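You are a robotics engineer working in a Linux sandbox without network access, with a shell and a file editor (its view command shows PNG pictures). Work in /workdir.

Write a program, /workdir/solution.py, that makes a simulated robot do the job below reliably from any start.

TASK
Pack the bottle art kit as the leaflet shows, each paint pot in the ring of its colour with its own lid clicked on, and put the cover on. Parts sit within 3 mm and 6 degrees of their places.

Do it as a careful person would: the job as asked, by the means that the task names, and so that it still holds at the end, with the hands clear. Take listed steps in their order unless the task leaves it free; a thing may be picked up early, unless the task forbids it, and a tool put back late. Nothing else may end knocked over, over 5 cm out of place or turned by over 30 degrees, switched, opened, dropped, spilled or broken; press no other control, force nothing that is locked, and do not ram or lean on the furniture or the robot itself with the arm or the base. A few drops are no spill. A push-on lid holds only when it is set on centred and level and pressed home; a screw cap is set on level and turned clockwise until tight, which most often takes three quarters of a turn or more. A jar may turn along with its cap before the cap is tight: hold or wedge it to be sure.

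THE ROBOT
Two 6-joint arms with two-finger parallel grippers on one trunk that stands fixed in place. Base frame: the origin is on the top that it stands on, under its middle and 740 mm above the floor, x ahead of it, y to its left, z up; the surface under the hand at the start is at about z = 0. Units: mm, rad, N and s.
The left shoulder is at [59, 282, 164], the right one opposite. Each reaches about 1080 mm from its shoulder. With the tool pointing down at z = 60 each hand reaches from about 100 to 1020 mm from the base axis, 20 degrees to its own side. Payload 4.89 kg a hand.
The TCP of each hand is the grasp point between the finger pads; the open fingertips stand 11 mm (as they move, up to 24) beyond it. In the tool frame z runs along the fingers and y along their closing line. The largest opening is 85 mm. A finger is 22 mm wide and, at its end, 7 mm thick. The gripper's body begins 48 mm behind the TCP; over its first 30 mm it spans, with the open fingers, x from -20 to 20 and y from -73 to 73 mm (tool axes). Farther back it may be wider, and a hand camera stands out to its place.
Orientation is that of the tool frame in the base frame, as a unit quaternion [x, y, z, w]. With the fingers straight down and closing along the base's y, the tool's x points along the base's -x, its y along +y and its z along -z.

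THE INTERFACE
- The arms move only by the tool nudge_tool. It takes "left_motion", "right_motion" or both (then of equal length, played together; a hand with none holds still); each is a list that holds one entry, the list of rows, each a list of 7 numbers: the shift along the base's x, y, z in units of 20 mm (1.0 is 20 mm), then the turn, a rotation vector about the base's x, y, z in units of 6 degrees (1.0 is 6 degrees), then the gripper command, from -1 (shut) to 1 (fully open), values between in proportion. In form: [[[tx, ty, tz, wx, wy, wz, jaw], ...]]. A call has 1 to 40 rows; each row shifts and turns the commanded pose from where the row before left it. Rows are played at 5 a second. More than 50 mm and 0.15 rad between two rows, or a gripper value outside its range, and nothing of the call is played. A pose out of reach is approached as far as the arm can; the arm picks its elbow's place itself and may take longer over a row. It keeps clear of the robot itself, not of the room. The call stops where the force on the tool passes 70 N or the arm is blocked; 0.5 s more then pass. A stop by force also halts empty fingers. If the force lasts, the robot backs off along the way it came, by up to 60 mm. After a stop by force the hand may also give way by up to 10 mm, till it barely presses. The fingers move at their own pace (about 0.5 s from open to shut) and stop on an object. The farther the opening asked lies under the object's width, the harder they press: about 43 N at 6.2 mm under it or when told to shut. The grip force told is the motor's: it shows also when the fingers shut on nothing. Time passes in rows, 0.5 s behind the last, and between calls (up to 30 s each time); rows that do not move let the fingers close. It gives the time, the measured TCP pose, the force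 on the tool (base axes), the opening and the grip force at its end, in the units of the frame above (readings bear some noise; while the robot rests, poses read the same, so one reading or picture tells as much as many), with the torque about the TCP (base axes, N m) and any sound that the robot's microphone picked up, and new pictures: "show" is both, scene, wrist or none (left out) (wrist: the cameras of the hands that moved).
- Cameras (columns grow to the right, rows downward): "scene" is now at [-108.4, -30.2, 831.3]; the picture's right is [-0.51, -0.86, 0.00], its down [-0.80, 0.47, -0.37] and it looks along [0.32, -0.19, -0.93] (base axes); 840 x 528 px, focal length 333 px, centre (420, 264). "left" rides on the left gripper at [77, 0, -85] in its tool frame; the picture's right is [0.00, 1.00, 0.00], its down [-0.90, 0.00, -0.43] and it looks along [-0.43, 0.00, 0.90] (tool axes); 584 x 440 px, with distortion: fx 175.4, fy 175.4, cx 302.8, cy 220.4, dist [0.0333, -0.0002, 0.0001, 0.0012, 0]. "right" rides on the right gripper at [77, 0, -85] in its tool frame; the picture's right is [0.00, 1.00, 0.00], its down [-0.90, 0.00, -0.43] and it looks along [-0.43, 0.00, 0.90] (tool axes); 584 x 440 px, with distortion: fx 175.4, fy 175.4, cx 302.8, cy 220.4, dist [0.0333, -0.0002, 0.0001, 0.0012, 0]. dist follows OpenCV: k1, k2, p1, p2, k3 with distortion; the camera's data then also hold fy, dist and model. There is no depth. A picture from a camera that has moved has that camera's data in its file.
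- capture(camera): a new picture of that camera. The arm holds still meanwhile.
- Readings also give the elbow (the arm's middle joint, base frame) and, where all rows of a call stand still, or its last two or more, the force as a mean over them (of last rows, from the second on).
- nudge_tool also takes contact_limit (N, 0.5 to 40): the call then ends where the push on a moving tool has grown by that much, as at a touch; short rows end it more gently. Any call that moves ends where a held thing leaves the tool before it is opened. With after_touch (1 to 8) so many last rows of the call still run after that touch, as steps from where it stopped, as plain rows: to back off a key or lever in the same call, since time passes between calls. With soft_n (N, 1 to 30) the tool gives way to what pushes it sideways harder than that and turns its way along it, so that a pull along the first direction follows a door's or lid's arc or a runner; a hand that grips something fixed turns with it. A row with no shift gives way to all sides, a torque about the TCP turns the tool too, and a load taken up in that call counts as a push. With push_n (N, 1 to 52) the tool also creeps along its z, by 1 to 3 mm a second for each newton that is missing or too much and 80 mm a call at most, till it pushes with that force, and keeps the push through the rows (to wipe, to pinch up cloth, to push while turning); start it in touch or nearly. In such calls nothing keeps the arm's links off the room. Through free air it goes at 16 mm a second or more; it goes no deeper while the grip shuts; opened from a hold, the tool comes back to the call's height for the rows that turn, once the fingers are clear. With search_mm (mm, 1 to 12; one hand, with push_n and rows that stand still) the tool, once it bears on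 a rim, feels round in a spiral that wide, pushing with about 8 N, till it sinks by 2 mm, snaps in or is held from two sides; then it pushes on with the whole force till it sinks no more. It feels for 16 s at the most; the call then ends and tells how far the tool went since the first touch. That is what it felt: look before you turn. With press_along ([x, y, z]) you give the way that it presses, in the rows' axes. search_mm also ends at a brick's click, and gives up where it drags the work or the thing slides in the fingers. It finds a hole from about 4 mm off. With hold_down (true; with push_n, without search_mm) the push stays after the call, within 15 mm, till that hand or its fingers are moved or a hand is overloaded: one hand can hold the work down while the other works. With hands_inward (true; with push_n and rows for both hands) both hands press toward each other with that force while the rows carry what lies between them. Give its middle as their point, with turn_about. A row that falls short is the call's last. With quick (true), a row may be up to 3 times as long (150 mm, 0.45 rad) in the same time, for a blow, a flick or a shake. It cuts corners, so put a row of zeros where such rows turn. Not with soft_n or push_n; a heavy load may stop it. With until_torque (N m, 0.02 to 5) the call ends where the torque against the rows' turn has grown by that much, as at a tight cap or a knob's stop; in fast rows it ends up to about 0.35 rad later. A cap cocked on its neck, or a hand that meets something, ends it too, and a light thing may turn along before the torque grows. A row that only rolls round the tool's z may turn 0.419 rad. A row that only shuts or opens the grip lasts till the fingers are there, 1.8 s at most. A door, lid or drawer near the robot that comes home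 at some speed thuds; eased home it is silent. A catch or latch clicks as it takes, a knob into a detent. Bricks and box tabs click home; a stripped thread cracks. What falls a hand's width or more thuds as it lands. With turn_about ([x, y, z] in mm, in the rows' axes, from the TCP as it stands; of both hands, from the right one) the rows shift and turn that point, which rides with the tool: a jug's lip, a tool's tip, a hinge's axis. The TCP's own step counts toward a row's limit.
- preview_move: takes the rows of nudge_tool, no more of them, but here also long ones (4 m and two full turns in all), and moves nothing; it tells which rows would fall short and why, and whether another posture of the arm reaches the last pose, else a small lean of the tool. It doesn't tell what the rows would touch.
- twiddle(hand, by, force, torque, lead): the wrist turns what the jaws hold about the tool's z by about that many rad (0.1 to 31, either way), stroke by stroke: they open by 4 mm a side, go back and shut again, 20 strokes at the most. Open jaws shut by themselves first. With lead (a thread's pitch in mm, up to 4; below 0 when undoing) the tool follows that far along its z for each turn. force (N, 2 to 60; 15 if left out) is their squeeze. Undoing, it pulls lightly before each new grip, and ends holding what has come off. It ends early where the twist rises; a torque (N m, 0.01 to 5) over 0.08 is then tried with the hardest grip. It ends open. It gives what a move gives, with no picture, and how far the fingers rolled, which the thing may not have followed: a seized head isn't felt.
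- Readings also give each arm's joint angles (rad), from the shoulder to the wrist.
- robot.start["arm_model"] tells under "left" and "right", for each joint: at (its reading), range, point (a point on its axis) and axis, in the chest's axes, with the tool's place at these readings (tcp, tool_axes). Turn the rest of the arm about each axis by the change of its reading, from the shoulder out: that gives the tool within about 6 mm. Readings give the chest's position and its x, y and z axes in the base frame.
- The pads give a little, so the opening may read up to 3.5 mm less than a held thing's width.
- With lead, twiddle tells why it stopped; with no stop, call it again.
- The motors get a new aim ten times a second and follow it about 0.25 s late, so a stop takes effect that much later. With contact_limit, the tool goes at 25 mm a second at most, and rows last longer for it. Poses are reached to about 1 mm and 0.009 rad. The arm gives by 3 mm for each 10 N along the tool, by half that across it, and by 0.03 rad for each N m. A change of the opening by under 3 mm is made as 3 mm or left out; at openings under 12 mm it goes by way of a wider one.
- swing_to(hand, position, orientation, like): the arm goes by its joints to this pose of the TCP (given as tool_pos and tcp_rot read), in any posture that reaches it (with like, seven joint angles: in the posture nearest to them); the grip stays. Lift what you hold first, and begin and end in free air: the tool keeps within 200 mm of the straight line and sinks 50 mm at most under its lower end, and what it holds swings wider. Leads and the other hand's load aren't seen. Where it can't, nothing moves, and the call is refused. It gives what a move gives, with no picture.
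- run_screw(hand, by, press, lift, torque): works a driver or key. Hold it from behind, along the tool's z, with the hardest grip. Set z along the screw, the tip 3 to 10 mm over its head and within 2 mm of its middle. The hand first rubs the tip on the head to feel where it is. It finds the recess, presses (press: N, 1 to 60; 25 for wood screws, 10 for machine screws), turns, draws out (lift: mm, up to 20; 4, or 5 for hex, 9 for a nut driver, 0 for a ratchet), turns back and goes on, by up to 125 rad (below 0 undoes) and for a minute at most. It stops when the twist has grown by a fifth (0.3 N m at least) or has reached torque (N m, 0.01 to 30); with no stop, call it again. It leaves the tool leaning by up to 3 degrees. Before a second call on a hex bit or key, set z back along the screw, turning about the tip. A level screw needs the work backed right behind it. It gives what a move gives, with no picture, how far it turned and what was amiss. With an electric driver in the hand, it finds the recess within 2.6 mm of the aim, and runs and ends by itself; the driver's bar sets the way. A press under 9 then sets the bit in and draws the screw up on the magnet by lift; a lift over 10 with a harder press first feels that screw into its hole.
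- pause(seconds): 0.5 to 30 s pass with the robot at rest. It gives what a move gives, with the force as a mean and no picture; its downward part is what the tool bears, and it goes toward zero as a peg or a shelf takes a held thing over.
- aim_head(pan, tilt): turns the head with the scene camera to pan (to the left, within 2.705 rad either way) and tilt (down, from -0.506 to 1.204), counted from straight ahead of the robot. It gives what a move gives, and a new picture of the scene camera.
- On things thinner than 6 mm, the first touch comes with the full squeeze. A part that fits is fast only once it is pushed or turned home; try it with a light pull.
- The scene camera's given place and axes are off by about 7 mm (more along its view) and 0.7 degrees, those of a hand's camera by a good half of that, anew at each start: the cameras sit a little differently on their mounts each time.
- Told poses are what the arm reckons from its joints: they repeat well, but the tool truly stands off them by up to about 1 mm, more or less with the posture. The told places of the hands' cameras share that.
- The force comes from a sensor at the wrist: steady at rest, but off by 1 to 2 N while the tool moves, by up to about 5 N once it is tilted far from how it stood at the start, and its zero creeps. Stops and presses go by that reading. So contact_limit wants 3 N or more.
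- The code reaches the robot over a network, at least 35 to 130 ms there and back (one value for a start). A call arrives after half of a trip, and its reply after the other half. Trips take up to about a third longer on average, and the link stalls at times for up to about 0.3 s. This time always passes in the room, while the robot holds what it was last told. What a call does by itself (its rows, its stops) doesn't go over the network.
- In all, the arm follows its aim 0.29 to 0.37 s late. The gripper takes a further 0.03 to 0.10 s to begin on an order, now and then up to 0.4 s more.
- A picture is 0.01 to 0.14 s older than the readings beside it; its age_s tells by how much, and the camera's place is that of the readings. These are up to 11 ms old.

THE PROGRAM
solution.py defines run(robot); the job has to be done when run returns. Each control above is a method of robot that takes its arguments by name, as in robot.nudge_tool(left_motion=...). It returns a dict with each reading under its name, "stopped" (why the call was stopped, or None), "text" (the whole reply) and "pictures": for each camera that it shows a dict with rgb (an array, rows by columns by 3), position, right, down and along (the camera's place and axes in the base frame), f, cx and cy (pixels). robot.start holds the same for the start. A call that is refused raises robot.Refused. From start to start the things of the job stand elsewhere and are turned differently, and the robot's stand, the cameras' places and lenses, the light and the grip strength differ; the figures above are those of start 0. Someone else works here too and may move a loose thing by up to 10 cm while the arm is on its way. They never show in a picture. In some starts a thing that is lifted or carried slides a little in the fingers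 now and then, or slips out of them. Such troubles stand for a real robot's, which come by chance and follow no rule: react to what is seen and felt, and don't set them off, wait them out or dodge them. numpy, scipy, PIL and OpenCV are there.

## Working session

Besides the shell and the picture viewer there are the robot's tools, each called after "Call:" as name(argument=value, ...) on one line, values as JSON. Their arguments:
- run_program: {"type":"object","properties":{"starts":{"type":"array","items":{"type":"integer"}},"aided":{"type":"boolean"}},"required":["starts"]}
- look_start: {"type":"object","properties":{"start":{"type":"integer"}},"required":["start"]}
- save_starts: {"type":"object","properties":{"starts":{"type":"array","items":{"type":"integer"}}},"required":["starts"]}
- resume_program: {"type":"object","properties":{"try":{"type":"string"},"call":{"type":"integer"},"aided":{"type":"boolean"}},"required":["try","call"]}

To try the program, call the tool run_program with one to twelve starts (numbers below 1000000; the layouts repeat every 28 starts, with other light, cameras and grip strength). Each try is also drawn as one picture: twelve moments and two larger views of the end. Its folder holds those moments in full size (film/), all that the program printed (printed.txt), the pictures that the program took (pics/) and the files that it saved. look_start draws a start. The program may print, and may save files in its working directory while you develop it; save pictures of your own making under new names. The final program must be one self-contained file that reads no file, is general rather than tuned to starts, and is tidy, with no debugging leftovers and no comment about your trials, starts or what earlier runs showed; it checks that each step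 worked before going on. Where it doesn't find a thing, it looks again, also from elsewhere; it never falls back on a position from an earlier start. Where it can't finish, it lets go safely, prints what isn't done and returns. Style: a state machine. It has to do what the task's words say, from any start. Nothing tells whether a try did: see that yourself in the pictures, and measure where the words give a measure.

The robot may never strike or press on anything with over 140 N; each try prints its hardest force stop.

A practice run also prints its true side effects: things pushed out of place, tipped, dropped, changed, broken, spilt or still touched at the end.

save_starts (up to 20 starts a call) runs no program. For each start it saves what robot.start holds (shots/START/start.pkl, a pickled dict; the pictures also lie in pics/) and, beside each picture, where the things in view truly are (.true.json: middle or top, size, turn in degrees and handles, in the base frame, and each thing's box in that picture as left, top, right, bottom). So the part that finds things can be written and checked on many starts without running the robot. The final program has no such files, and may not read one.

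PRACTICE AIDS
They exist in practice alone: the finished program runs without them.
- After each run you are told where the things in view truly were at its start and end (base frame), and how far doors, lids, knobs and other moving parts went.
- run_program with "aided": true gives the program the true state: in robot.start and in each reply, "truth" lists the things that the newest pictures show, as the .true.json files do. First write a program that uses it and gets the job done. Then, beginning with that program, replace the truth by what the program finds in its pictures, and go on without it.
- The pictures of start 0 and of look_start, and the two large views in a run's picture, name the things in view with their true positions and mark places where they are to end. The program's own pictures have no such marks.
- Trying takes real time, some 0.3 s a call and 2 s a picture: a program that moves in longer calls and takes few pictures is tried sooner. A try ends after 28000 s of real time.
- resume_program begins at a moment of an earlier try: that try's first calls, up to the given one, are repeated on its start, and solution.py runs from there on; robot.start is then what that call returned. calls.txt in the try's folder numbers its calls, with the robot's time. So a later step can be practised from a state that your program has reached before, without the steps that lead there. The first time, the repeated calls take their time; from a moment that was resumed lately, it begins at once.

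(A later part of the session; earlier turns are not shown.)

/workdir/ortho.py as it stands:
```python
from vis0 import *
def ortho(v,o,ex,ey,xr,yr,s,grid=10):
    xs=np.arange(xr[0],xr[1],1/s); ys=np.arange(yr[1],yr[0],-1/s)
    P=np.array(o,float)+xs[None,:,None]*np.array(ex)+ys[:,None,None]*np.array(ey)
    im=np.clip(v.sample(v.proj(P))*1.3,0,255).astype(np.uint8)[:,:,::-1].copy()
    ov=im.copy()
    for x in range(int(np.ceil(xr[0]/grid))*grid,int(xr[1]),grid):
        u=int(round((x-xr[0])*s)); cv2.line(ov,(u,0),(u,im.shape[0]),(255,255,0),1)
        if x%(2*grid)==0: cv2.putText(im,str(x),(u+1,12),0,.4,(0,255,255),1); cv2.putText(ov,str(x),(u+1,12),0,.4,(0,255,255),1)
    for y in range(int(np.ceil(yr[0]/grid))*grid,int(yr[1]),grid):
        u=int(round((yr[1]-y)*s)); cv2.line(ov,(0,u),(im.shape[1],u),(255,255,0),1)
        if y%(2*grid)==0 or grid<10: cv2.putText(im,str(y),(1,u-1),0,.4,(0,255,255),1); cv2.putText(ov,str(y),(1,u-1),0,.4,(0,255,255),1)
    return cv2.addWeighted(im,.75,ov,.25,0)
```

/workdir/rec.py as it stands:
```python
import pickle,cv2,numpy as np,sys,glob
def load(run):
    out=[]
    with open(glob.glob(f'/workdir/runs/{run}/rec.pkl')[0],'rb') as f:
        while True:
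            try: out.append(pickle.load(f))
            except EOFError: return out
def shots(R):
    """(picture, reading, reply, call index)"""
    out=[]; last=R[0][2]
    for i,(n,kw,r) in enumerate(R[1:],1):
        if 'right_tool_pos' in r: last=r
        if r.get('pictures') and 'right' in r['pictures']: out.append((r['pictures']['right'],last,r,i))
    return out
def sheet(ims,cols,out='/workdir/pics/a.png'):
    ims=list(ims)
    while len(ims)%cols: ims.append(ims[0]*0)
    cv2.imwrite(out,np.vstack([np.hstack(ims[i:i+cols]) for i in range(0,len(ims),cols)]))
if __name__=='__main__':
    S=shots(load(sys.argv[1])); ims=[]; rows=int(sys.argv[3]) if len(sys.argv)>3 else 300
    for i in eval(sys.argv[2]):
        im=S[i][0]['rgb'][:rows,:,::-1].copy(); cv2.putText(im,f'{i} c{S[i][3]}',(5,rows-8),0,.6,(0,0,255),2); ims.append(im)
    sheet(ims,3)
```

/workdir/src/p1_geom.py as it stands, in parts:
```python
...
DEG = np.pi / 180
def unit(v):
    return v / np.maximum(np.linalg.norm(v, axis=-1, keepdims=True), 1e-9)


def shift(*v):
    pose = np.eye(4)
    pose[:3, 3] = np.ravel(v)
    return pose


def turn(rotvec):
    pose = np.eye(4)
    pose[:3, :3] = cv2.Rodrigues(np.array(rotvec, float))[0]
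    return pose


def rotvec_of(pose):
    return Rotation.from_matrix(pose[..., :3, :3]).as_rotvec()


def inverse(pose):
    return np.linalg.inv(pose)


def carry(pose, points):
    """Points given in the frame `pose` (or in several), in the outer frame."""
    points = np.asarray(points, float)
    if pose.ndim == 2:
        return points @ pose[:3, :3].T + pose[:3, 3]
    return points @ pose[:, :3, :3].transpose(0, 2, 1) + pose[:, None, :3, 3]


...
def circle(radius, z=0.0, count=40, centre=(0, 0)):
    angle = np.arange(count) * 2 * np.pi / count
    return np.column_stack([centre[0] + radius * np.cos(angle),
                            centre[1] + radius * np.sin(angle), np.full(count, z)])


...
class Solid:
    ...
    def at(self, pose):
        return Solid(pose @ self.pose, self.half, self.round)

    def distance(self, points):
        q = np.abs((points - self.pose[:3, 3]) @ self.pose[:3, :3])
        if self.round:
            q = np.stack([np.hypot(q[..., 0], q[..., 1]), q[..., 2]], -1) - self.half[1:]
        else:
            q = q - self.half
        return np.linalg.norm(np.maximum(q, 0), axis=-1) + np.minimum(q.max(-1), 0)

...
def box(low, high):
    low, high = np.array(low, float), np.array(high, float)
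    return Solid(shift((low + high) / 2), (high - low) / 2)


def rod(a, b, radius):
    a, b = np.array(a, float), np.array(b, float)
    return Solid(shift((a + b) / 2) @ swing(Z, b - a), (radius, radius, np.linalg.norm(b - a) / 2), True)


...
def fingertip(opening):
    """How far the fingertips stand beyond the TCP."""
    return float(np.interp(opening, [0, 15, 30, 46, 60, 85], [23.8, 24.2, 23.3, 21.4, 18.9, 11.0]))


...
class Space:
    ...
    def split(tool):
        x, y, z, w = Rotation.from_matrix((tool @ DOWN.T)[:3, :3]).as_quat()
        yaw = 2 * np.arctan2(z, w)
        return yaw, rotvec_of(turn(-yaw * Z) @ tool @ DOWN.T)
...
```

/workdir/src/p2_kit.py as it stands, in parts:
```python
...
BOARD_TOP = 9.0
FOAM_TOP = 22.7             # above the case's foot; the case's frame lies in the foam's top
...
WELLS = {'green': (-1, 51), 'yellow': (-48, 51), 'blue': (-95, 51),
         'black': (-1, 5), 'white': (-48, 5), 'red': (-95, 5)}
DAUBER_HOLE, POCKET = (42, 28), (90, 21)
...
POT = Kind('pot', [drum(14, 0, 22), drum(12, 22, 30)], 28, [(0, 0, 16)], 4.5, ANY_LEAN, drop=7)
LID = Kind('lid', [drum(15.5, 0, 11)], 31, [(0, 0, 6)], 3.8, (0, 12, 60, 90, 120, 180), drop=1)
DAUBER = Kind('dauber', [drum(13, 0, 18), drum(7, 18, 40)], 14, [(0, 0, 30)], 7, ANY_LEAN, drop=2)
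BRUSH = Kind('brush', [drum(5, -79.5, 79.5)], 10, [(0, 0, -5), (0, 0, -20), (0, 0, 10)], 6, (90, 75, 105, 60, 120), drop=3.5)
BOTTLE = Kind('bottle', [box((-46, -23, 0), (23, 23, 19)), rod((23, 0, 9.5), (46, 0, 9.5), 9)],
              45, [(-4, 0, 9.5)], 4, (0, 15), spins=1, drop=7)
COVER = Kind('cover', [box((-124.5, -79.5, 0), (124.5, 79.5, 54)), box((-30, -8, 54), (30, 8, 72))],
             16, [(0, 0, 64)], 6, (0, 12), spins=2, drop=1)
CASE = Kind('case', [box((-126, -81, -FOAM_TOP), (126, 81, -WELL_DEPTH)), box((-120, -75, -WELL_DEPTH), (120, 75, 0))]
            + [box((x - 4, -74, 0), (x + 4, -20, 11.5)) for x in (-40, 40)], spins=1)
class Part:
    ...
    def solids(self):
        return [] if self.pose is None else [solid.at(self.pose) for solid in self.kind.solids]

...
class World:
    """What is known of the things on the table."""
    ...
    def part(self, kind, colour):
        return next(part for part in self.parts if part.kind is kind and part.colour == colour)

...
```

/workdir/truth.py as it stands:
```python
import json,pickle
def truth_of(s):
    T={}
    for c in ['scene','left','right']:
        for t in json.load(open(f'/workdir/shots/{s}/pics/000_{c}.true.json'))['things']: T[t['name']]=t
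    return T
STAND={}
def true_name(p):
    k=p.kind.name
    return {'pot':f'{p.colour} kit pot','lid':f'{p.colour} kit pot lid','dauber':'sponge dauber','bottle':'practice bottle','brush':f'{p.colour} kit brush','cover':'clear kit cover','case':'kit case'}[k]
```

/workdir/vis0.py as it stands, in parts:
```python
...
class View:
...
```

```bash
cd /workdir; python3 - <<'E'
from rec import *
np.set_printoptions(precision=1,suppress=True,linewidth=220)
for run in ['012_start4','012_start5','012_start6']:
    R=load(run); N=[(kw,r) for n,kw,r in R[1:] if n=='nudge_tool' and 'right_motion' in kw]
    cum=np.array(R[0][2]['right_tool_pos']); C=[]; D=[]
    for kw,r in N:
        d=np.array(kw['right_motion'][0])[:,:3].sum(0)*20; cum=cum+d; C.append(np.array(r['right_tool_pos'])-cum); D.append(d)
    C=np.array(C); print(run,'cum err mean',C.mean(0),'sd',C.std(0))
    print(C[-25:].T); 
print(np.array(D[-25:]).T)
E
```

```text
012_start4 cum err mean [-0.5  0.9 -0.3] sd [0.6 0.7 0.6]
[[-1.8 -1.1 -1.  -1.5 -1.3 -1.1 -1.  -1.5 -0.7 -0.9 -1.2 -1.2 -0.9 -1.1 -0.9 -0.7 -0.9 -0.7 -0.7 -0.5 -1.1 -0.8 -1.4 -1.  -1. ]
 [ 1.5  0.9  1.4  1.2  1.2  1.3  1.3  1.2  1.3  1.5  1.3  1.   1.2  1.1  1.4  1.7  1.3  1.6  1.3  1.3  1.3  1.7  1.4  1.3  1.6]
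 [-0.7 -0.3 -0.6 -0.6 -0.4 -0.9 -0.9 -0.7 -0.5 -0.8 -0.7 -0.3 -0.3 -0.5 -0.8 -0.8 -1.  -0.9 -0.7 -0.4 -0.7 -0.4 -0.6 -0.7 -0.3]]
012_start5 cum err mean [ 0.5  0.1 -0.6] sd [0.6 0.4 0.4]
[[ 0.9  0.9  1.5  0.9  0.8  1.   0.8  0.7  0.8  0.5  0.3  1.   1.   1.   1.2  1.3  1.1  0.7  1.1  0.9  1.1  1.3  1.2  1.3  0.9]
 [ 0.8  0.5  0.5  0.2  0.3  0.6  0.1  0.   0.6  0.1 -0.1  0.5  0.4  0.4  0.2  0.5  0.4  0.8  0.2  0.2  0.  -0.1 -0.2  0.3  0.3]
 [-0.6 -0.2 -0.2 -0.5 -0.5 -0.7 -0.2 -0.5 -0.7 -0.3 -0.9 -0.4 -0.6 -0.3 -0.7 -0.3 -0.5 -0.3 -0.4 -0.7 -0.7 -0.7 -0.5 -0.6 -0.3]]
012_start6 cum err mean [-0.9  2.  -0.5] sd [0.5 1.1 0.6]
[[-1.4 -1.6 -1.1 -1.8 -1.8 -1.1 -1.5 -1.5 -1.2 -1.  -1.1 -0.5 -1.2 -1.4 -1.  -1.7 -1.6 -0.8 -1.2 -1.4 -1.1 -1.  -1.1 -0.8 -0.7]
 [ 3.2  2.5  2.8  3.1  3.2  2.8  3.1  2.4  3.1  2.8  2.7  3.1  3.1  3.1  2.6  2.7  2.7  3.   3.1  2.9  3.2  2.5  2.8  2.3  2.5]
 [-1.3 -0.7 -1.4 -1.2 -0.9 -1.1 -1.5 -1.2 -1.2 -1.1 -1.2 -0.9 -0.9 -1.2 -0.6 -1.  -0.9 -1.2 -1.2 -1.4 -1.  -1.  -1.4 -1.1 -1.4]]
[[-40.6   0.    1.3   0.5   0.    0.3   0.3   0.    1.1   0.4   0.   -0.2   0.5   0.    1.4  -0.3   0.    0.6   0.2   0.   -0.    0.    0.   -0.5   0. ]
 [309.8   0.    0.   -0.4   0.   -0.4  -0.3   0.    0.1  -0.    0.    0.9  -0.1   0.    1.3   0.1   0.    1.3  -0.4   0.   -0.    0.5   0.   -0.8   0.1]
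 [  3.8  18.  -12.   -6.   18.  -12.   -6.   18.  -12.   -6.   18.  -12.   -6.   18.  -12.   -6.   18.  -12.   -6.   18.  -12.   -6.   18.  -12.   -6. ]]
```

```bash
cd /workdir; cat > t3.py <<'E'
from rec import *
import re
def looks(run):
    R=load(run); out={}
    for l in open(glob.glob(f'/workdir/runs/{run}/log.txt')[0]):
        if l.startswith('look'):
            a=l.split(); out[' '.join(a[2:])]=R[int(a[1])][2]['pictures']['right']
    return out
if __name__=='__main__':
  sh=[]
  for s in [4,5,6,7,10,11,13,14,18,22,23,25]:
    im=shots(load(f'012_start{s}'))[13][0]['rgb']; g=cv2.cvtColor(im,cv2.COLOR_RGB2GRAY).astype(float)
    sh.append((s,round(np.percentile(np.abs(cv2.Sobel(cv2.GaussianBlur(g,(0,0),.5),-1,1,0))[:250],99.8)), round(np.median(np.abs(g-cv2.blur(g,(3,3)))[:250])*1.48,1)))
  print(sh)
  ims=[]
  for s,names in [(13,['blue pot','white pot','red lid','green lid','sponge dauber']),(11,['red pot','black pot','white pot','yellow lid','clear cover']),(22,['white pot','white lid','red pot','sponge dauber','clear cover'])]:
    L=looks(f'012_start{s}')
    for n in names:
        im=L[n]['rgb'][175:265,255:345,::-1] if n in L else np.zeros((90,90,3),np.uint8)
        ims.append(cv2.resize(im,None,fx=3.6,fy=3.6,interpolation=cv2.INTER_CUBIC))
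  sheet(ims,5)
E
python3 t3.py
```

```text
[(4, 310, np.float64(1.8)), (5, 372, np.float64(1.0)), (6, 250, np.float64(1.0)), (7, 258, np.float64(1.0)), (10, 298, np.float64(0.8)), (11, 240, np.float64(1.6)), (13, 325, np.float64(1.0)), (14, 243, np.float64(0.8)), (18, 266, np.float64(1.8)), (22, 243, np.float64(0.8)), (23, 206, np.float64(1.0)), (25, 337, np.float64(1.0))]
```

View /workdir/pics/a.png

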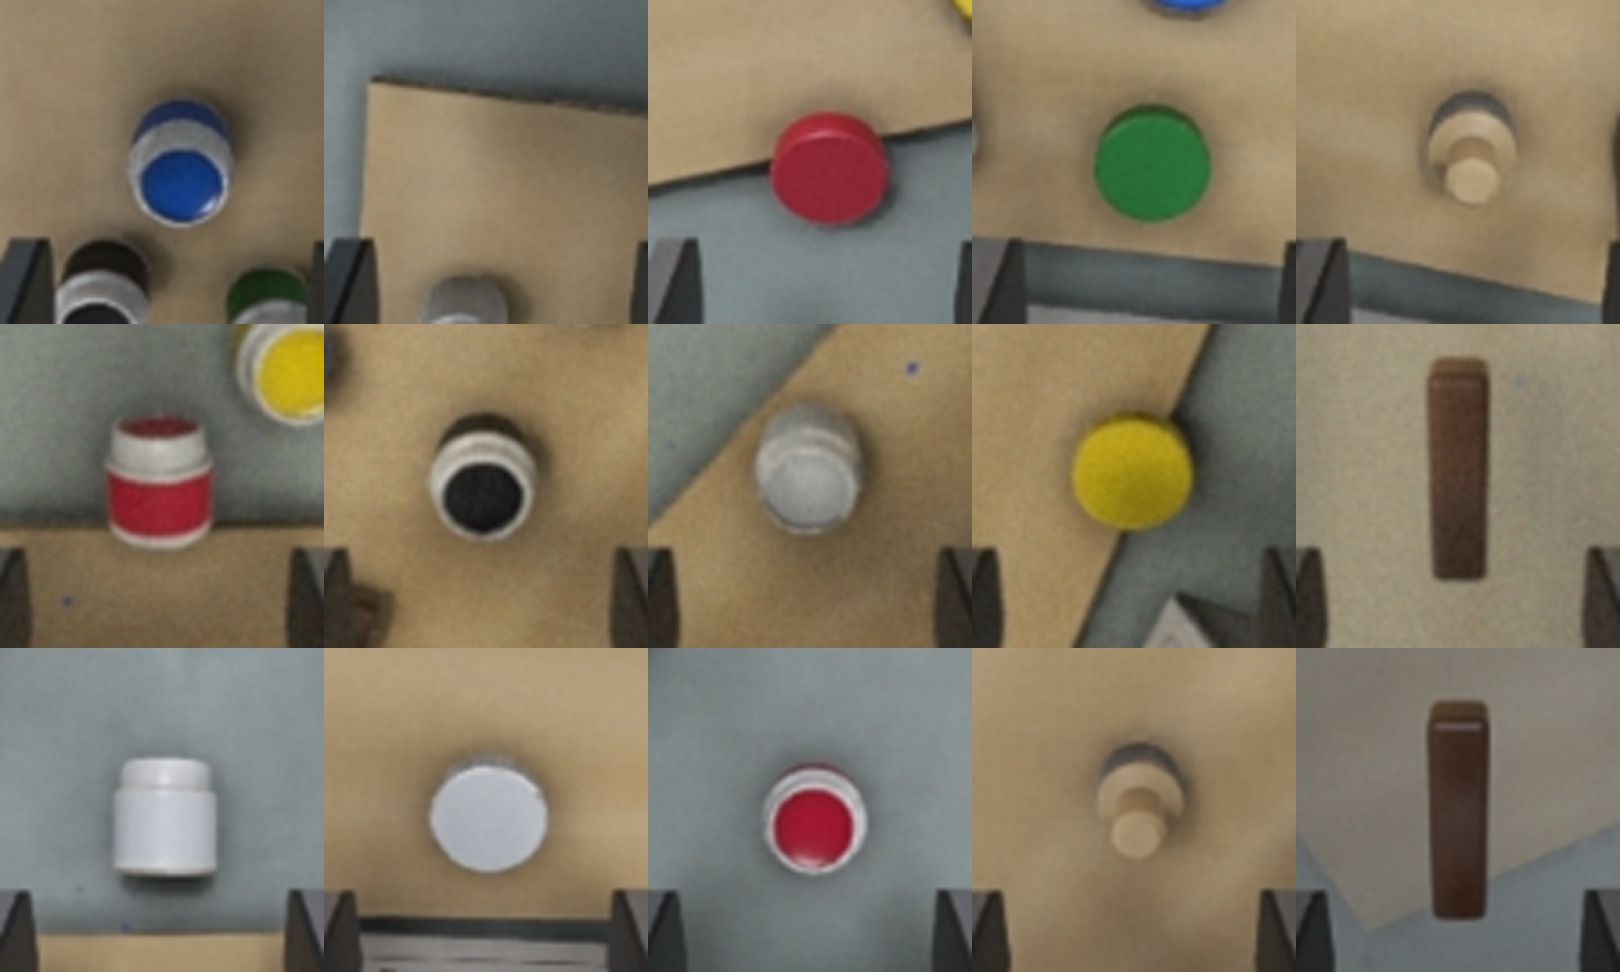

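```bash
cd /workdir; python3 - <<'E'
from t3 import *
from vis0 import View
from ortho import ortho
import numpy as np
for run in sorted(glob.glob('runs/01[12]_*')):
    seen={}
    for pic,rd,r,i in shots(load(run[5:])):
        for t in r['truth']:
            if t['name'] in seen and np.abs(np.array(t['centre'])-seen[t['name']][0]).max()>2: print(run,t['name'],seen[t['name']],'->',t['centre'],'call',i,'tool',rd['right_tool_pos'],t['yaw'])
            seen[t['name']]=(t['centre'],i)
ims=[]
L=looks('012_start5')
T={t['name']:t for p in shots(load('012_start5')) for t in p[2]['truth']}
for n,tn,z in [('purple brush','purple kit brush',24),('orange brush','orange kit brush',24),('white bottle','practice bottle',19)]:
    t=T[tn]; a=np.radians(t['yaw']+(90 if 'bottle' in n else 0)); ex=[np.cos(a),np.sin(a),0]; ey=[-np.sin(a),np.cos(a),0]
    ims.append(ortho(View(L[n]),[*t['centre'][:2],z],ex,ey,(-95,95),(-20,20) if 'brush' in n else (-32,32),7))
cv2.imwrite('pics/a.png',np.vstack(ims))
E
```

```text
runs/012_start13 white kit pot ([210.0, 339.0, 24.0], 27) -> [203.0, 277.0, 24.0] call 39 tool [208.7, 339.0, 98.5] 8.0
```

View /workdir/pics/a.png

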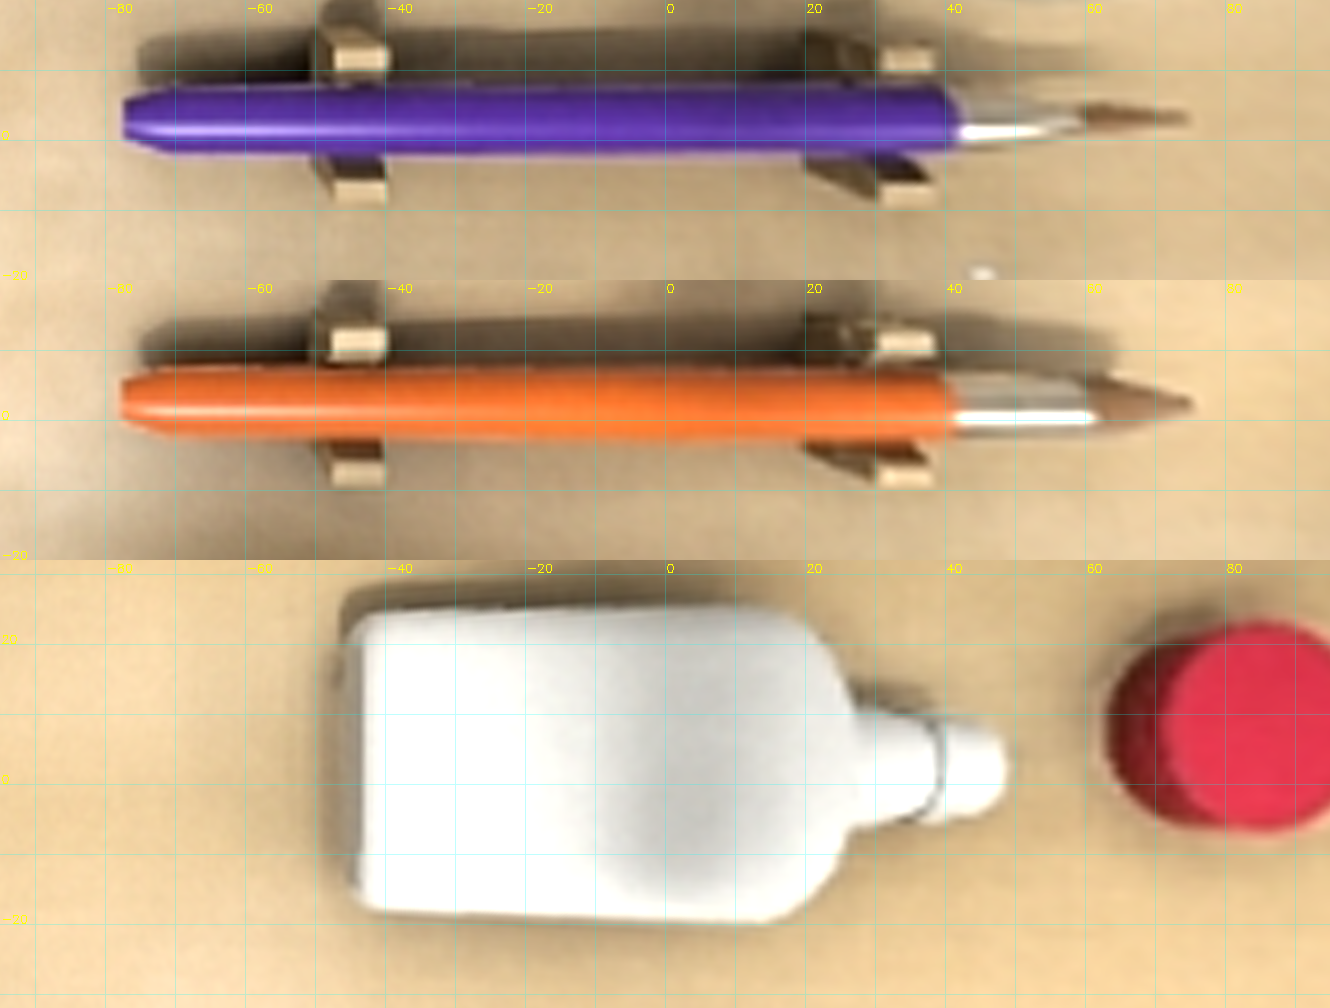

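```bash
cd /workdir/src && cat > p5_fit.py <<'E'


# ---------------------------------------------------------------------------
# Pictures, and fitting the outline of a known shape to their edges
# ---------------------------------------------------------------------------
class View:
    """A picture of the hand camera. `mount` corrects the camera's told place (see calibrate)."""

    def __init__(self, picture, tool, opening, mount):
        self.image = picture['rgb'].astype(np.float32)
        self.size = np.array(self.image.shape[1::-1])
        self.focal = np.array([picture['f'], picture.get('fy', picture['f'])])
        self.centre = np.array([picture['cx'], picture['cy']])
        self.distortion = np.array(picture.get('dist', np.zeros(5)), float)
        axes = np.column_stack([picture['right'], picture['down'], picture['along']])
        self.told = shift(picture['position']) @ turn(Rotation.from_matrix(axes).as_rotvec())
        self.tool, self.opening = tool, opening
        self.set_mount(mount)

    def set_mount(self, mount):
        self.camera = self.told @ mount
        self.eye = self.camera[:3, 3]
        self.free = np.zeros(self.image.shape[:2], np.uint8)
        self.free[3:-3, 3:-3] = 1
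        tip, half = fingertip(self.opening), self.opening / 2
        pad = box((-11.8, half - 1, tip - 38), (11.8, half + 9, tip + 1)).corners()
        links = np.array([(x, half + y, tip - back) for x in (-15, 15) for y, back in ((0, 25), (14, 22), (36, 46), (0, 90), (50, 90))])
        palm = box((-22, -45, -75), (24, 45, -46)).corners()
        for points in (pad, links, pad * (1, -1, 1), links * (1, -1, 1), palm):
            self.blank(carry(self.tool, points))

    def blank(self, points):
        """Marks the hull of the points as hidden."""
        points = points[(points - self.eye) @ self.camera[:3, 2] > 15]
        if len(points) > 2:
            cv2.fillConvexPoly(self.free, cv2.convexHull(np.round(self.project(points)).astype(np.int32)), 0)

    def project(self, points):
        q = (points - self.eye) @ self.camera[:3, :3]
        x, y = (q[..., i] / np.maximum(q[..., 2], 1.0) for i in (0, 1))
        r = np.minimum(x * x + y * y, 20)
        k1, k2, p1, p2, k3 = self.distortion
        gain = 1 + r * (k1 + r * (k2 + r * k3))
        return np.stack([x * gain + 2 * p1 * x * y + p2 * (r + 2 * x * x),
                         y * gain + 2 * p2 * x * y + p1 * (r + 2 * y * y)], -1) * self.focal + self.centre

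    def at_height(self, pixels, z):
        """Where the rays through the pixels meet the level z."""
        matrix = np.array([[self.focal[0], 0, self.centre[0]], [0, self.focal[1], self.centre[1]], [0, 0, 1]])
        flat = cv2.undistortPointsIter(np.array(pixels, float).reshape(-1, 1, 2), matrix, self.distortion,
                                       None, None, (cv2.TERM_CRITERIA_COUNT, 20, 0))[:, 0]
        rays = np.column_stack([flat, np.ones(len(flat))]) @ self.camera[:3, :3].T
        return self.eye + rays * (z - self.eye[2]) / np.minimum(rays[:, 2:], -1e-3)

    def lookup(self, layer, pixels):
        index = np.clip(np.round(pixels), 0, self.size - 1).astype(int)
        return layer[index[..., 1], index[..., 0]]

    def sees(self, points, solids=()):
        """Which of the points are in the picture and not behind the hand or one of the solids."""
        seen = self.lookup(self.free, self.project(points)) > 0
        if len(solids) and seen.any():
            rays = points[:, None] + unit(self.eye - points)[:, None] * RAY_STEPS[:, None]
            middle = points.mean(0)
            reach = np.linalg.norm(rays - middle, axis=-1).max()
            for solid in solids:
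                if solid.distance(middle) < reach:
                    seen &= solid.distance(rays).min(1) > 1.0
        return seen

    def find_edges(self, pixels, normals, reach):
        """Offset along each normal of the clearest edge within reach, and that edge's contrast."""
        offsets = np.arange(-reach - 2, reach + 2.01, 0.25)
        across = pixels[:, None] + normals[:, None] * offsets[:, None]
        sideways = normals[:, None, ::-1] * (1, -1)
        profile = sum(cv2.remap(self.image, (across + k * sideways).astype(np.float32), None, cv2.INTER_CUBIC,
                                borderMode=cv2.BORDER_REPLICATE) for k in (-0.9, 0, 0.9)) / 3
        slope = 4 * np.linalg.norm(gaussian_filter1d(profile, 2.0, axis=1, order=1), axis=2)
        left, middle, right = slope[:, 7:-9], slope[:, 8:-8], slope[:, 9:-7]
        offsets = offsets[8:-8]
        merit = np.sqrt(middle) * np.exp(-(offsets / reach) ** 2) * ((middle >= left) & (middle > right))
        rows, best = np.arange(len(pixels)), merit.argmax(1)
        left, middle, right = left[rows, best], middle[rows, best], right[rows, best]
        fine = 0.125 * (left - right) / np.minimum(left - 2 * middle + right, -1e-6)
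        return offsets[best] + np.clip(fine, -0.2, 0.2), np.where(merit[rows, best] > 0, middle, 0)


RAY_STEPS = np.array([3.0, 6, 10, 15, 21, 28, 36, 46, 58, 72, 88])


class Lines:
    """Edges that show from wherever one looks down on them: points, directions along them, weights."""

    def __init__(self, points, tangents, weights):
        self.points, self.tangents, self.weights = points, tangents, weights

    def outline(self, eye):
        return self.points, self.tangents, self.weights


def lines_of(*loops):
    """Lines from closed polygons, each given as (corners, spacing, weight)."""
    points, tangents, weights = [], [], []
    for corners, spacing, weight in loops:
        for a, b in zip(corners, np.roll(corners, -1, 0)):
            count = max(int(np.linalg.norm(b - a) / spacing), 1)
            points += [a + (b - a) * (k + 0.5) / count for k in range(count)]
            tangents += [unit(b - a)] * count
            weights += [weight] * count
    return Lines(np.array(points), np.array(tangents), np.array(weights))


def rectangle(half_x, half_y, z=0.0, centre=(0, 0)):
    return np.array([(centre[0] + i * half_x, centre[1] + j * half_y, z) for i, j in ((1, 1), (-1, 1), (-1, -1), (1, -1))])


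class Mesh:
    """A shape lofted along z through sections (z, radius or (half x, half y, squareness), paint up to the next)."""

    def __init__(self, sections, frame=np.eye(4), around=40):
        angle = (np.arange(around) + 0.5) * 2 * np.pi / around
        rings, paints, sharp = [], [], []
        for (z0, size0, paint), (z1, size1, _) in zip(sections, sections[1:]):
            a, b = (np.array([z, *(size if np.ndim(size) else (size, size, 2))], float) for z, size in ((z0, size0), (z1, size1)))
            count = int(np.abs(b - a)[:3].max() / 3.5) + 1
            rings += [a + (b - a) * k / count for k in range(count)]
            paints += [paint] * count
        z, half_x, half_y, power = np.array(rings + [b]).T[..., None]
        scale = (np.abs(np.cos(angle)) ** power + np.abs(np.sin(angle)) ** power) ** (-1 / power)
        grid = carry(frame, np.stack([half_x * scale * np.cos(angle), half_y * scale * np.sin(angle), z + 0 * angle], -1))
        turned = np.roll(grid, -1, 1)
        vector_area = np.cross(turned[1:] - grid[:-1], grid[1:] - turned[:-1]).reshape(-1, 3) / 2
        self.centres = ((grid[:-1] + grid[1:] + turned[:-1] + turned[1:]) / 4).reshape(-1, 3)
        self.normals, self.areas = unit(vector_area), np.linalg.norm(vector_area, axis=1)
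        self.paints = np.repeat(paints, around)
        face = np.arange(len(self.centres)).reshape(-1, around)
        self.first = np.r_[face[:-1].ravel(), face.ravel()]
        self.second = np.r_[face[1:].ravel(), np.roll(face, -1, 1).ravel()]
        starts = np.vstack([grid[1:-1].reshape(-1, 3), turned[:-1].reshape(-1, 3)])
        ends = np.vstack([turned[1:-1].reshape(-1, 3), turned[1:].reshape(-1, 3)])
        self.points, self.tangents = (starts + ends) / 2, unit(ends - starts)
        self.lengths = np.linalg.norm(ends - starts, axis=1)
        bend = (self.normals[self.first] * self.normals[self.second]).sum(1)
        self.convex = ((self.centres[self.second] - self.centres[self.first]) * self.normals[self.first]).sum(1) < 1e-6
        self.painted = self.paints[self.first] != self.paints[self.second]
        self.creased = (bend < 0.5) & self.convex
        self.known = (self.paints[self.first] != 'metal') | (self.paints[self.second] != 'metal')
        self.inner = []

    def outline(self, eye):
        """The edges that show from `eye` (in the shape's frame): silhouette, borders of paint and creases."""
        facing = (self.normals * unit(eye - self.centres)).sum(1)
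        a, b = facing[self.first], facing[self.second]
        inside = np.minimum(a, b) > 0.15
        weights = self.lengths / 2.2 * self.known * np.maximum.reduce(
            [(a * b < 0) & self.convex, inside & self.painted, 0.3 * (inside & self.creased)])
        chosen = np.flatnonzero(weights > 0.02)
        chosen = chosen[self.unhidden(self.points[chosen], eye)]
        return self.points[chosen], self.tangents[chosen], weights[chosen]

    def unhidden(self, points, eye):
        """Which of the points on the shape no other part of it hides."""
        rays = points[:, None] + unit(eye - points)[:, None] * RAY_STEPS[1:8, None]
        return np.all([solid.distance(rays).min(1) > -0.5 for solid in self.inner] + [np.ones(len(points), bool)], 0)


class Sighting:
    """A shape's outline matched with the edges in one view."""

    def __init__(self, view, shape, pose, reach, hiders=()):
        points, tangents, weights = shape.outline(carry(inverse(pose), view.eye))
        points, tangents = carry(pose, points), tangents @ pose[:3, :3].T
        seen = view.sees(points, hiders) if len(points) else np.zeros(0, bool)
        self.share = weights[seen].sum() / max(weights.sum(), 1e-9)
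        self.points, self.weights = points[seen], weights[seen]
        self.misses = self.contrast = np.zeros(0)
        self.slopes = np.zeros((0, 3))
        if seen.any():
            pixels = view.project(self.points)
            jacobian = np.stack([view.project(self.points + 0.1 * axis) - pixels for axis in np.eye(3)], -1) / 0.1
            along = np.einsum('nij,nj->ni', jacobian, tangents[seen])
            normals = unit(along)[:, ::-1] * (1, -1)
            self.weights = self.weights * np.minimum(np.linalg.norm(along, axis=1), 1.2)
            self.misses, self.contrast = view.find_edges(pixels, normals, reach)
            self.slopes = np.einsum('ni,nij->nj', normals, jacobian)
        self.trust = self.weights * self.contrast ** 2 / (self.contrast ** 2 + 8.0 ** 2)

    def rows(self, frame):
        """How the misses shrink with a small shift and turn of the shape in the given frame."""
        return np.hstack([self.slopes @ frame[:3, :3], np.cross(self.points - frame[:3, 3], self.slopes) @ frame[:3, :3]])


def moved(frame, change):
    return frame @ shift(change[:3]) @ turn(change[3:]) @ inverse(frame)


def solve(rows, misses, trust, change, spread, softness):
    """One robust least-squares step; `change` is held to zero within `spread`."""
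    step = np.zeros(len(change))
    for _ in range(4):
        weights = trust / (1 + ((misses - rows @ step) / softness) ** 2)
        normal = rows.T @ (weights[:, None] * rows) + np.diag(spread ** -2.0)
        step = np.linalg.solve(normal, rows.T @ (weights * misses) - change / spread ** 2)
    return step, normal


class Fit:
    """The pose near `guess` at which the shape's outline lies best on the edges in the views.

    spread: how far off the guess may be along (mm) and about (degrees) the axes of `frame`.
    support: the share of the visible outline that lies on an edge; length: how much of it is visible.
    """

    def __init__(self, shape, guess, views, frame, spread, hiders=(), reaches=(4, 3, 2, 1.5, 1.5)):
        spread = np.array(spread, float) * (1, 1, 1, DEG, DEG, DEG)
        self.change, self.pose = np.zeros(6), guess
        for reach in reaches:
            sightings = [Sighting(view, shape, self.pose, reach, hiders) for view in views]
            rows = np.vstack([sighting.rows(shift(self.change[:3] @ frame[:3, :3].T) @ frame) for sighting in sightings])
            misses, trust, weights, contrast = (np.concatenate([getattr(sighting, name) for sighting in sightings])
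                                                for name in ('misses', 'trust', 'weights', 'contrast'))
            step, normal = solve(rows, misses, trust, self.change, spread, 0.3 * reach)
            self.change = self.change + step
            self.pose = moved(frame, self.change) @ guess
        self.length = weights.sum()
        self.share = max(sighting.share for sighting in sightings)
        self.support = weights[(np.abs(misses - rows @ step) < 0.7) & (contrast > 3.5)].sum() / max(self.length, 1e-9)
        self.error = np.sqrt(np.diag(np.linalg.inv(normal)))


def calibrate(views, case):
    """The hand camera's true mount and the case's pose, from views of the case around the tool's axis."""
    spread = np.array([6, 6, 6, DEG, DEG, DEG, 20, 20, 20, 0.2, 0.2, 0.2])
    change, pose, mount = np.zeros(12), case, np.eye(4)
    for reach in (6, 5, 4, 3, 2, 1.5, 1.5, 1.5):
        sightings = [Sighting(view, CASE_LINES, pose, reach, [solid.at(pose) for solid in CASE.solids[2:]]) for view in views]
        rows = np.vstack([np.hstack([-sighting.rows(view.camera), sighting.rows(pose)]) for view, sighting in zip(views, sightings)])
        misses, trust = (np.concatenate([getattr(sighting, name) for sighting in sightings]) for name in ('misses', 'trust'))
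        step, _ = solve(rows, misses, trust, change, spread, 0.3 * reach)
        change += step
        mount, pose = shift(change[:3]) @ turn(change[3:6]), case @ shift(change[6:9]) @ turn(change[9:])
        for view in views:
            view.set_mount(mount)
    return mount, pose


# How the things look. The paint 'own' is the part's colour.
RING_RADIUS = 20.5
CASE_LINES = lines_of(*[(circle(RING_RADIUS / np.cos(np.pi / 48), 0, 48, well), 9, 1.0) for well in WELLS.values()],
                      (circle(13.9, 0, 32, DAUBER_HOLE), 9, 0.3), (rectangle(24.35, 47.25, 0, POCKET), 4, 0.3),
                      (rectangle(120, 75), 4, 0.4))
BOARD_LINES = lines_of((rectangle(172.5, 435, BOARD_TOP, (-172.5, 0)), 10, 1.0))
ALONG_X = shift(0, 0, 9.5) @ turn(90 * DEG * Y)
POT.mesh = Mesh([(0, 0, 'white'), (0, 12.5, 'white'), (2.5, 14, 'own'), (20, 14, 'white'), (22, 13.6, 'white'), (23, 12, 'white'),
                 (30, 12, 'white'), (30, 10, 'white'), (28, 10, 'own'), (28, 0, None)])
LID.mesh = Mesh([(0, 0, 'own'), (0, 15.5, 'own'), (10.5, 15.5, 'own'), (10.5, 0, None)])
DAUBER.mesh = Mesh([(0, 0, 'sponge'), (0, 13, 'sponge'), (14, 13, 'wood'), (18, 13, 'wood'), (18, 7, 'wood'), (40, 7, 'wood'), (40, 0, None)])
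BRUSH.mesh = Mesh([(-79.5, 0, 'own'), (-79.5, 2.8, 'own'), (-73, 4.6, 'own'), (-10, 5, 'own'), (41.3, 4.6, 'metal'), (60, 2, 'metal'), (60, 0, None)], around=20)
BOTTLE.mesh = Mesh([(-46, 0, 'own'), (-46, (8.5, 19.5, 4), 'own'), (-44, (9.5, 21, 4), 'own'), (10, (9.5, 22.8, 4), 'own'), (16, (9.5, 21.8, 4), 'own'),
                    (20, (9.2, 18.5, 3.5), 'own'), (23, (9, 12, 2.5), 'own'), (24, 8.6, 'own'), (34, 7, 'own'), (46, 6.3, 'own'), (46, 0, None)], ALONG_X)
COVER.mesh = Mesh([(-30, 0, 'handle'), (-30, (9, 8, 12), 'handle'), (30, (9, 8, 12), 'handle'), (30, 0, None)], shift(0, 0, 53.5) @ ALONG_X)
for kind in (POT, DAUBER):
    kind.mesh.inner = kind.solids
BOTTLE.mesh.inner = [box((-45, -19, 1.5), (19, 19, 17.5)), rod((19, 0, 9.5), (45, 0, 9.5), 6.5)]
E
cd /workdir && cat > devlib.py <<'E'
import glob,os
for f in sorted(glob.glob('/workdir/src/p*.py')): exec(compile(open(f).read(),f,'exec'))
from rec import load,shots,sheet
from truth import true_name
np.set_printoptions(precision=2,suppress=True,linewidth=200)
RUNS=sorted(os.path.basename(r) for r in glob.glob('/workdir/runs/01[12]_*'))
def tool_of(rd): return shift(rd['right_tool_pos'])@turn(Rotation.from_quat(rd['right_tcp_rot']).as_rotvec())
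def views_of(S,mount=np.eye(4)): return [View(p,tool_of(rd),rd['right_gripper_width'],mount) for p,rd,_,_ in S]
def true_pose(p,t):
    R=turn(t['yaw']*DEG*Z)
    if p.kind is BRUSH: R=R@turn(90*DEG*Y)
    elif p.kind is BOTTLE: R=turn((t['yaw']+90)*DEG*Z)
    elif t['tilt']: R=turn((1 if p.kind is LID else -1)*t['tilt']*DEG*Y)@(R if not p.kind.round else np.eye(4))
    mid=p.kind.middle if p.kind is not CASE else np.array([0,0,17-FOAM_TOP])
    return shift(t['centre'])@R@shift(-mid)
def true_world(S):
    T={}
    for s in S[::-1]:
        for t in s[2].get('truth',[]): T[t['name']]=t
    w=World()
    for p in [w.case]+w.parts:
        if true_name(p) in T: p.pose=true_pose(p,T[true_name(p)])
    return w
def overlay(view,items,centre,half=45,k=4):
    c=np.round(view.project(np.array(centre,float))).astype(int); x0,y0=c-half
    im=cv2.warpAffine(view.image[:,:,::-1].copy(),np.array([[k,0,-x0*k],[0,k,-y0*k]],float),(2*half*k,2*half*k),flags=cv2.INTER_CUBIC).clip(0,255).astype(np.uint8)
    for shape,pose,*h in items:
        s=Sighting(view,shape,pose,1.5,*h)
        for p,m,c in zip(view.project(s.points),s.misses,s.contrast):
            cv2.circle(im,tuple(np.round((p-(x0,y0))*k).astype(int)),1,(0,255,0) if abs(m)<.7 and c>3.5 else (255,0,255),-1)
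    return im
E
cat > t4.py <<'E'
from devlib import *
import pickle
M={}
for run in RUNS:
    S=shots(load(run)); w=true_world(S); V=views_of(S[12:18])
    m,pose=calibrate(V,w.case.pose); M[run]=(m,pose)
    d=inverse(w.case.pose)@pose
    res=[]
    for v in V:
        f=Fit(CASE_LINES,pose,[v],pose,(5,5,5,3,3,3),[s.at(pose) for s in CASE.solids[2:]],(2,1.5)); res.append(np.r_[f.change[:3],f.change[3:]/DEG,f.support])
    res=np.array(res)
    print(run[9:],'m',m[:3,3].round(1),(rotvec_of(m)/DEG).round(1),'case err',d[:3,3].round(1),(rotvec_of(d)/DEG).round(1),'sd',res[:,:6].std(0),'sup',res[:,6].mean().round(2))
pickle.dump(M,open('mounts.pkl','wb'))
E
python3 t4.py
```

```text
0 m [ 2.1 -3.5 -2.6] [-0.5  0.   0.1] case err [ 0.5  0.4 -6.1] [-0.   0.1  0.2] sd [0.07 0.14 0.07 0.09 0.05 0.03] sup 0.99
1 m [ 2.2 -1.5  2.3] [-0.1  0.1  0.5] case err [ 0.1  0.2 -4. ] [0.1 0.  0.1] sd [0.09 0.16 0.14 0.07 0.06 0.02] sup 0.98
19 m [ 1.7 -1.9 -0.2] [-0.  -0.2 -0.3] case err [-0.1 -0.8  3.1] [ 0.   0.1 -0.4] sd [0.21 0.13 0.1  0.05 0.09 0.03] sup 0.98
8 m [-0.7  1.6  0.4] [-0.   0.  -0.2] case err [1.  0.2 5.8] [-0.  0.  0.] sd [0.08 0.09 0.15 0.26 0.09 0.04] sup 0.99
10 m [-1.2 -5.9 -3.7] [-2.   0.8  1. ] case err [-3.1  0.2 -0.5] [-1.8 -0.2 -0.9] sd [0.12 0.69 0.6  0.56 0.32 0.23] sup 0.49
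11 m [-1.8 -4.1 -2.7] [-1.8  1.   0.1] case err [-0.6  0.6 -0.7] [-1.5 -0.1 -0.1] sd [0.39 0.31 0.59 0.22 0.19 0.15] sup 0.35
13 m [-1.3  5.5 -2.4] [ 0.3  0.  -0.6] case err [-0.7  0.7  6.6] [ 0.1  0.  -0.1] sd [0.11 0.08 0.08 0.08 0.03 0.03] sup 1.0
14 m [ 4.6  0.1 -5.2] [ 0.1 -0.3  0.1] case err [-0.6 -0.  -1. ] [ 0.1  0.  -0.4] sd [0.1  0.08 0.1  0.06 0.05 0.03] sup 0.98
18 m [-2.1 -1.2 -0.6] [-0.2  0.4 -0.1] case err [-1.   0.2 -3.2] [-0.3 -0.4  0.1] sd [0.41 0.45 0.45 0.51 0.27 0.09] sup 0.47
22 m [ 2.9  1.7 -0.1] [-0.   0.   0.3] case err [ 1.  -0.7  1.3] [ 0.1  0.2 -0.3] sd [0.14 0.06 0.09 0.06 0.05 0.03] sup 0.99
23 m [ 1.8  5.2 -1.8] [ 0.5 -0.1 -0.6] case err [ 0.3 -0.5  5.3] [0.1 0.1 0.4] sd [0.12 0.12 0.16 0.15 0.08 0.05] sup 0.97
25 m [ 0.  -4.9 -2.7] [-1.6  0.3  0.5] case err [-1.2 -1.   0.5] [-3.6 -1.1 -2.2] sd [0.14 0.45 0.55 0.53 0.14 0.3 ] sup 0.36
4 m [1.6 1.8 3.5] [-0.2 -0.  -0.5] case err [0.8 0.2 8.1] [ 0.   0.  -0.1] sd [0.1  0.09 0.26 0.27 0.07 0.02] sup 0.99
5 m [-4.3  0.3 -4. ] [ 0.1  0.3 -0. ] case err [ 0.8 -0.6 -4.7] [-0.1 -0.  -0.1] sd [0.07 0.08 0.19 0.23 0.06 0.02] sup 0.99
6 m [5.2 7.6 2. ] [ 1.9 -0.7  0.1] case err [-1.   0.9 -1.5] [-0.5 -0.1  0.2] sd [1.21 0.89 1.78 1.29 1.03 0.24] sup 0.7
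7 m [ 0.3 -6.8 -7.8] [-3.  -0.5  0.2] case err [-0.9 -2.4  0.6] [ 2.8 -0.4 -0.2] sd [0.1  0.29 0.37 0.2  0.23 0.15] sup 0.67
```

```bash
cd /workdir && cat > t5.py <<'E'
from devlib import *
import pickle
M=pickle.load(open('mounts.pkl','rb'))
D={}
for run in RUNS:
    if run[9:] in ('10','11','18','25','6','7'): continue
    S=shots(load(run)); w=true_world(S[:12]); m,pose=M[run]
    V=views_of(S[:12],m); dz=pose[2,3]-w.case.pose[2,3]; T=inverse(V[0].told)@V[0].tool
    m=shift(T[:3,2]*dz)@m; V=views_of(S[:12],m); w.case.pose=shift(0,0,-dz)@pose
    C={}
    def add(n,P,N=None):
        for v in V:
            ok=v.sees(P)&(np.linalg.norm(P[:,:2]-v.eye[:2],axis=1)<230)
            if N is not None: ok&=(N*unit(v.eye-P)).sum(1)>.4
            C.setdefault(n,[]).append(v.lookup(cv2.GaussianBlur(v.image,(0,0),.7),v.project(P[ok])))
    b=w.part(BRUSH,'purple').pose[:3,3]
    g=np.array([(x,y,9) for x in range(-80,220,25) for y in range(-120,680,25)])+[b[0],b[1],0]; add('board',g)
    add('table',np.array([(x,y,0.) for x in range(90,135,10) for y in range(-280,280,20)]))
    add('foam',carry(w.case.pose,[(x,-45,0) for x in (-110,-90,-70,-10,0,10,70,90,110)]))
    for c,xy in WELLS.items(): add('ring '+c,carry(w.case.pose,circle(18,0,20,xy)))
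    for p in w.parts:
        if p.pose is None: continue
        me=p.kind.mesh
        for paint in set(me.paints):
            k=me.paints==paint; add(f'{p.kind.name} {p.colour if paint=="own" else paint}',carry(p.pose,me.centres[k]),me.normals[k]@p.pose[:3,:3].T)
    ref=np.median(np.vstack(C['board']),0); tab=np.median(np.vstack(C['table']),0)
    f=lambda c:np.log((c+8)[...,[0,2]]/(c+8)[...,[1]])
    print(run[9:],ref,f(ref),tab,f(tab)-f(ref))
    for n,c in C.items():
        c=np.vstack(c)
        if len(c)>5: c=c/ref*(185,155,112); D.setdefault(n,[]).append(np.column_stack([f(c),c.max(1),c]))
for n in sorted(D):
    a=np.vstack([d[np.random.choice(len(d),200)] for d in D[n]]); q=np.percentile(a,[15,50,85],axis=0)
    print(f'{n:14s} r/g {q[:,0]} b/g {q[:,1]} max {q[:,2].round()} rgb {q[1,3:].round()}')
E
python3 t5.py
```

```text
0 [128.68 112.06  91.66] [ 0.13 -0.19] [103.01 106.67 107.29] [-0.16  0.19]
1 [148.54 130.25 106.41] [ 0.12 -0.19] [109.59 113.7  120.15] [-0.16  0.24]
19 [179.81 153.12 116.99] [ 0.15 -0.25] [137.38 139.6  132.38] [-0.17  0.2 ]
8 [148.84 126.56  94.97] [ 0.15 -0.27] [134.83 138.1  124.62] [-0.18  0.17]
13 [143.86 132.44 111.34] [ 0.08 -0.16] [130.02 141.61 142.11] [-0.16  0.17]
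14 [141.79 124.48 100.15] [ 0.12 -0.2 ] [105.2  114.64 116.7 ] [-0.2   0.22]
22 [156.26 136.28 108.93] [ 0.13 -0.21] [126.48 135.69 136.09] [-0.2   0.21]
23 [164.6  150.12 118.09] [ 0.09 -0.23] [136.9  151.21 148.34] [-0.18  0.21]
4 [168.72 153.65 130.74] [ 0.09 -0.15] [152.85 163.38 163.6 ] [-0.15  0.15]
5 [158.43 140.8  115.43] [ 0.11 -0.19] [142.78 151.53 148.32] [-0.17  0.17]
board          r/g [0.07 0.18 0.21] b/g [-0.38 -0.33 -0.13] max [134. 185. 213.] rgb [184. 155. 113.]
bottle white   r/g [0.05 0.07 0.11] b/g [-0.19 -0.14 -0.1 ] max [142. 211. 244.] rgb [211. 197. 171.]
brush metal    r/g [0.11 0.14 0.21] b/g [-0.3  -0.23 -0.18] max [132. 149. 178.] rgb [149. 125.  99.]
brush orange   r/g [0.59 0.7  0.75] b/g [-0.82 -0.69 -0.52] max [155. 193. 228.] rgb [193.  94.  41.]
brush purple   r/g [0.32 0.42 0.48] b/g [0.4  0.68 0.82] max [ 98. 124. 152.] rgb [ 94.  59. 122.]
cover handle   r/g [0.24 0.31 0.37] b/g [-0.43 -0.28 -0.21] max [ 71.  87. 105.] rgb [87. 62. 43.]
dauber sponge  r/g [0.12 0.15 0.19] b/g [-0.33 -0.26 -0.18] max [ 63.  83. 124.] rgb [83. 71. 54.]
dauber wood    r/g [0.17 0.2  0.24] b/g [-0.42 -0.36 -0.32] max [134. 187. 217.] rgb [187. 152. 104.]
foam           r/g [0.   0.02 0.04] b/g [-0.09 -0.05 -0.03] max [121. 133. 148.] rgb [133. 130. 123.]
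lid blue       r/g [-0.77 -0.64 -0.36] b/g [0.44 0.53 0.59] max [127. 175. 198.] rgb [ 47. 100. 175.]
lid green      r/g [-0.8  -0.72 -0.5 ] b/g [-0.75 -0.71 -0.63] max [104. 130. 144.] rgb [ 59. 130.  60.]
lid red        r/g [0.9  1.26 1.37] b/g [-0.05  0.15  0.23] max [147. 192. 218.] rgb [192.  48.  59.]
lid white      r/g [0.01 0.03 0.06] b/g [-0.13 -0.11 -0.06] max [162. 220. 238.] rgb [220. 212. 194.]
lid yellow     r/g [0.15 0.17 0.19] b/g [-1.73 -1.57 -1.2 ] max [175. 231. 246.] rgb [231. 193.  31.]
pot black      r/g [0.03 0.05 0.16] b/g [-0.25 -0.08 -0.03] max [36. 46. 81.] rgb [46. 43. 40.]
pot blue       r/g [-0.77 -0.48 -0.08] b/g [0.17 0.5  0.59] max [ 83. 157. 183.] rgb [ 43.  89. 156.]
pot green      r/g [-0.85 -0.65 -0.18] b/g [-0.78 -0.68 -0.4 ] max [ 81. 122. 143.] rgb [ 55. 122.  56.]
pot red        r/g [0.52 1.11 1.42] b/g [-0.06  0.12  0.26] max [110. 190. 209.] rgb [190.  47.  58.]
pot white      r/g [0.01 0.06 0.12] b/g [-0.23 -0.13 -0.06] max [121. 169. 212.] rgb [167. 153. 133.]
pot yellow     r/g [0.13 0.16 0.19] b/g [-1.83 -1.36 -0.59] max [135. 218. 254.] rgb [218. 185.  35.]
ring black     r/g [0.02 0.04 0.06] b/g [-0.09 -0.04 -0.02] max [44. 58. 76.] rgb [58. 56. 53.]
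ring blue      r/g [-0.62 -0.44 -0.31] b/g [0.41 0.47 0.55] max [159. 180. 193.] rgb [ 63. 105. 180.]
ring green     r/g [-0.63 -0.53 -0.43] b/g [-0.62 -0.53 -0.46] max [118. 134. 149.] rgb [ 74. 134.  73.]
ring red       r/g [0.85 0.95 1.1 ] b/g [0.03 0.08 0.14] max [159. 192. 214.] rgb [192.  66.  73.]
ring white     r/g [0.02 0.03 0.06] b/g [-0.11 -0.08 -0.06] max [190. 227. 248.] rgb [227. 221. 204.]
ring yellow    r/g [0.14 0.15 0.17] b/g [-1.21 -1.03 -0.86] max [215. 237. 262.] rgb [237. 203.  65.]
table          r/g [-0.02 -0.    0.02] b/g [-0.15 -0.11 -0.08] max [125. 156. 170.] rgb [153. 155. 138.]
```

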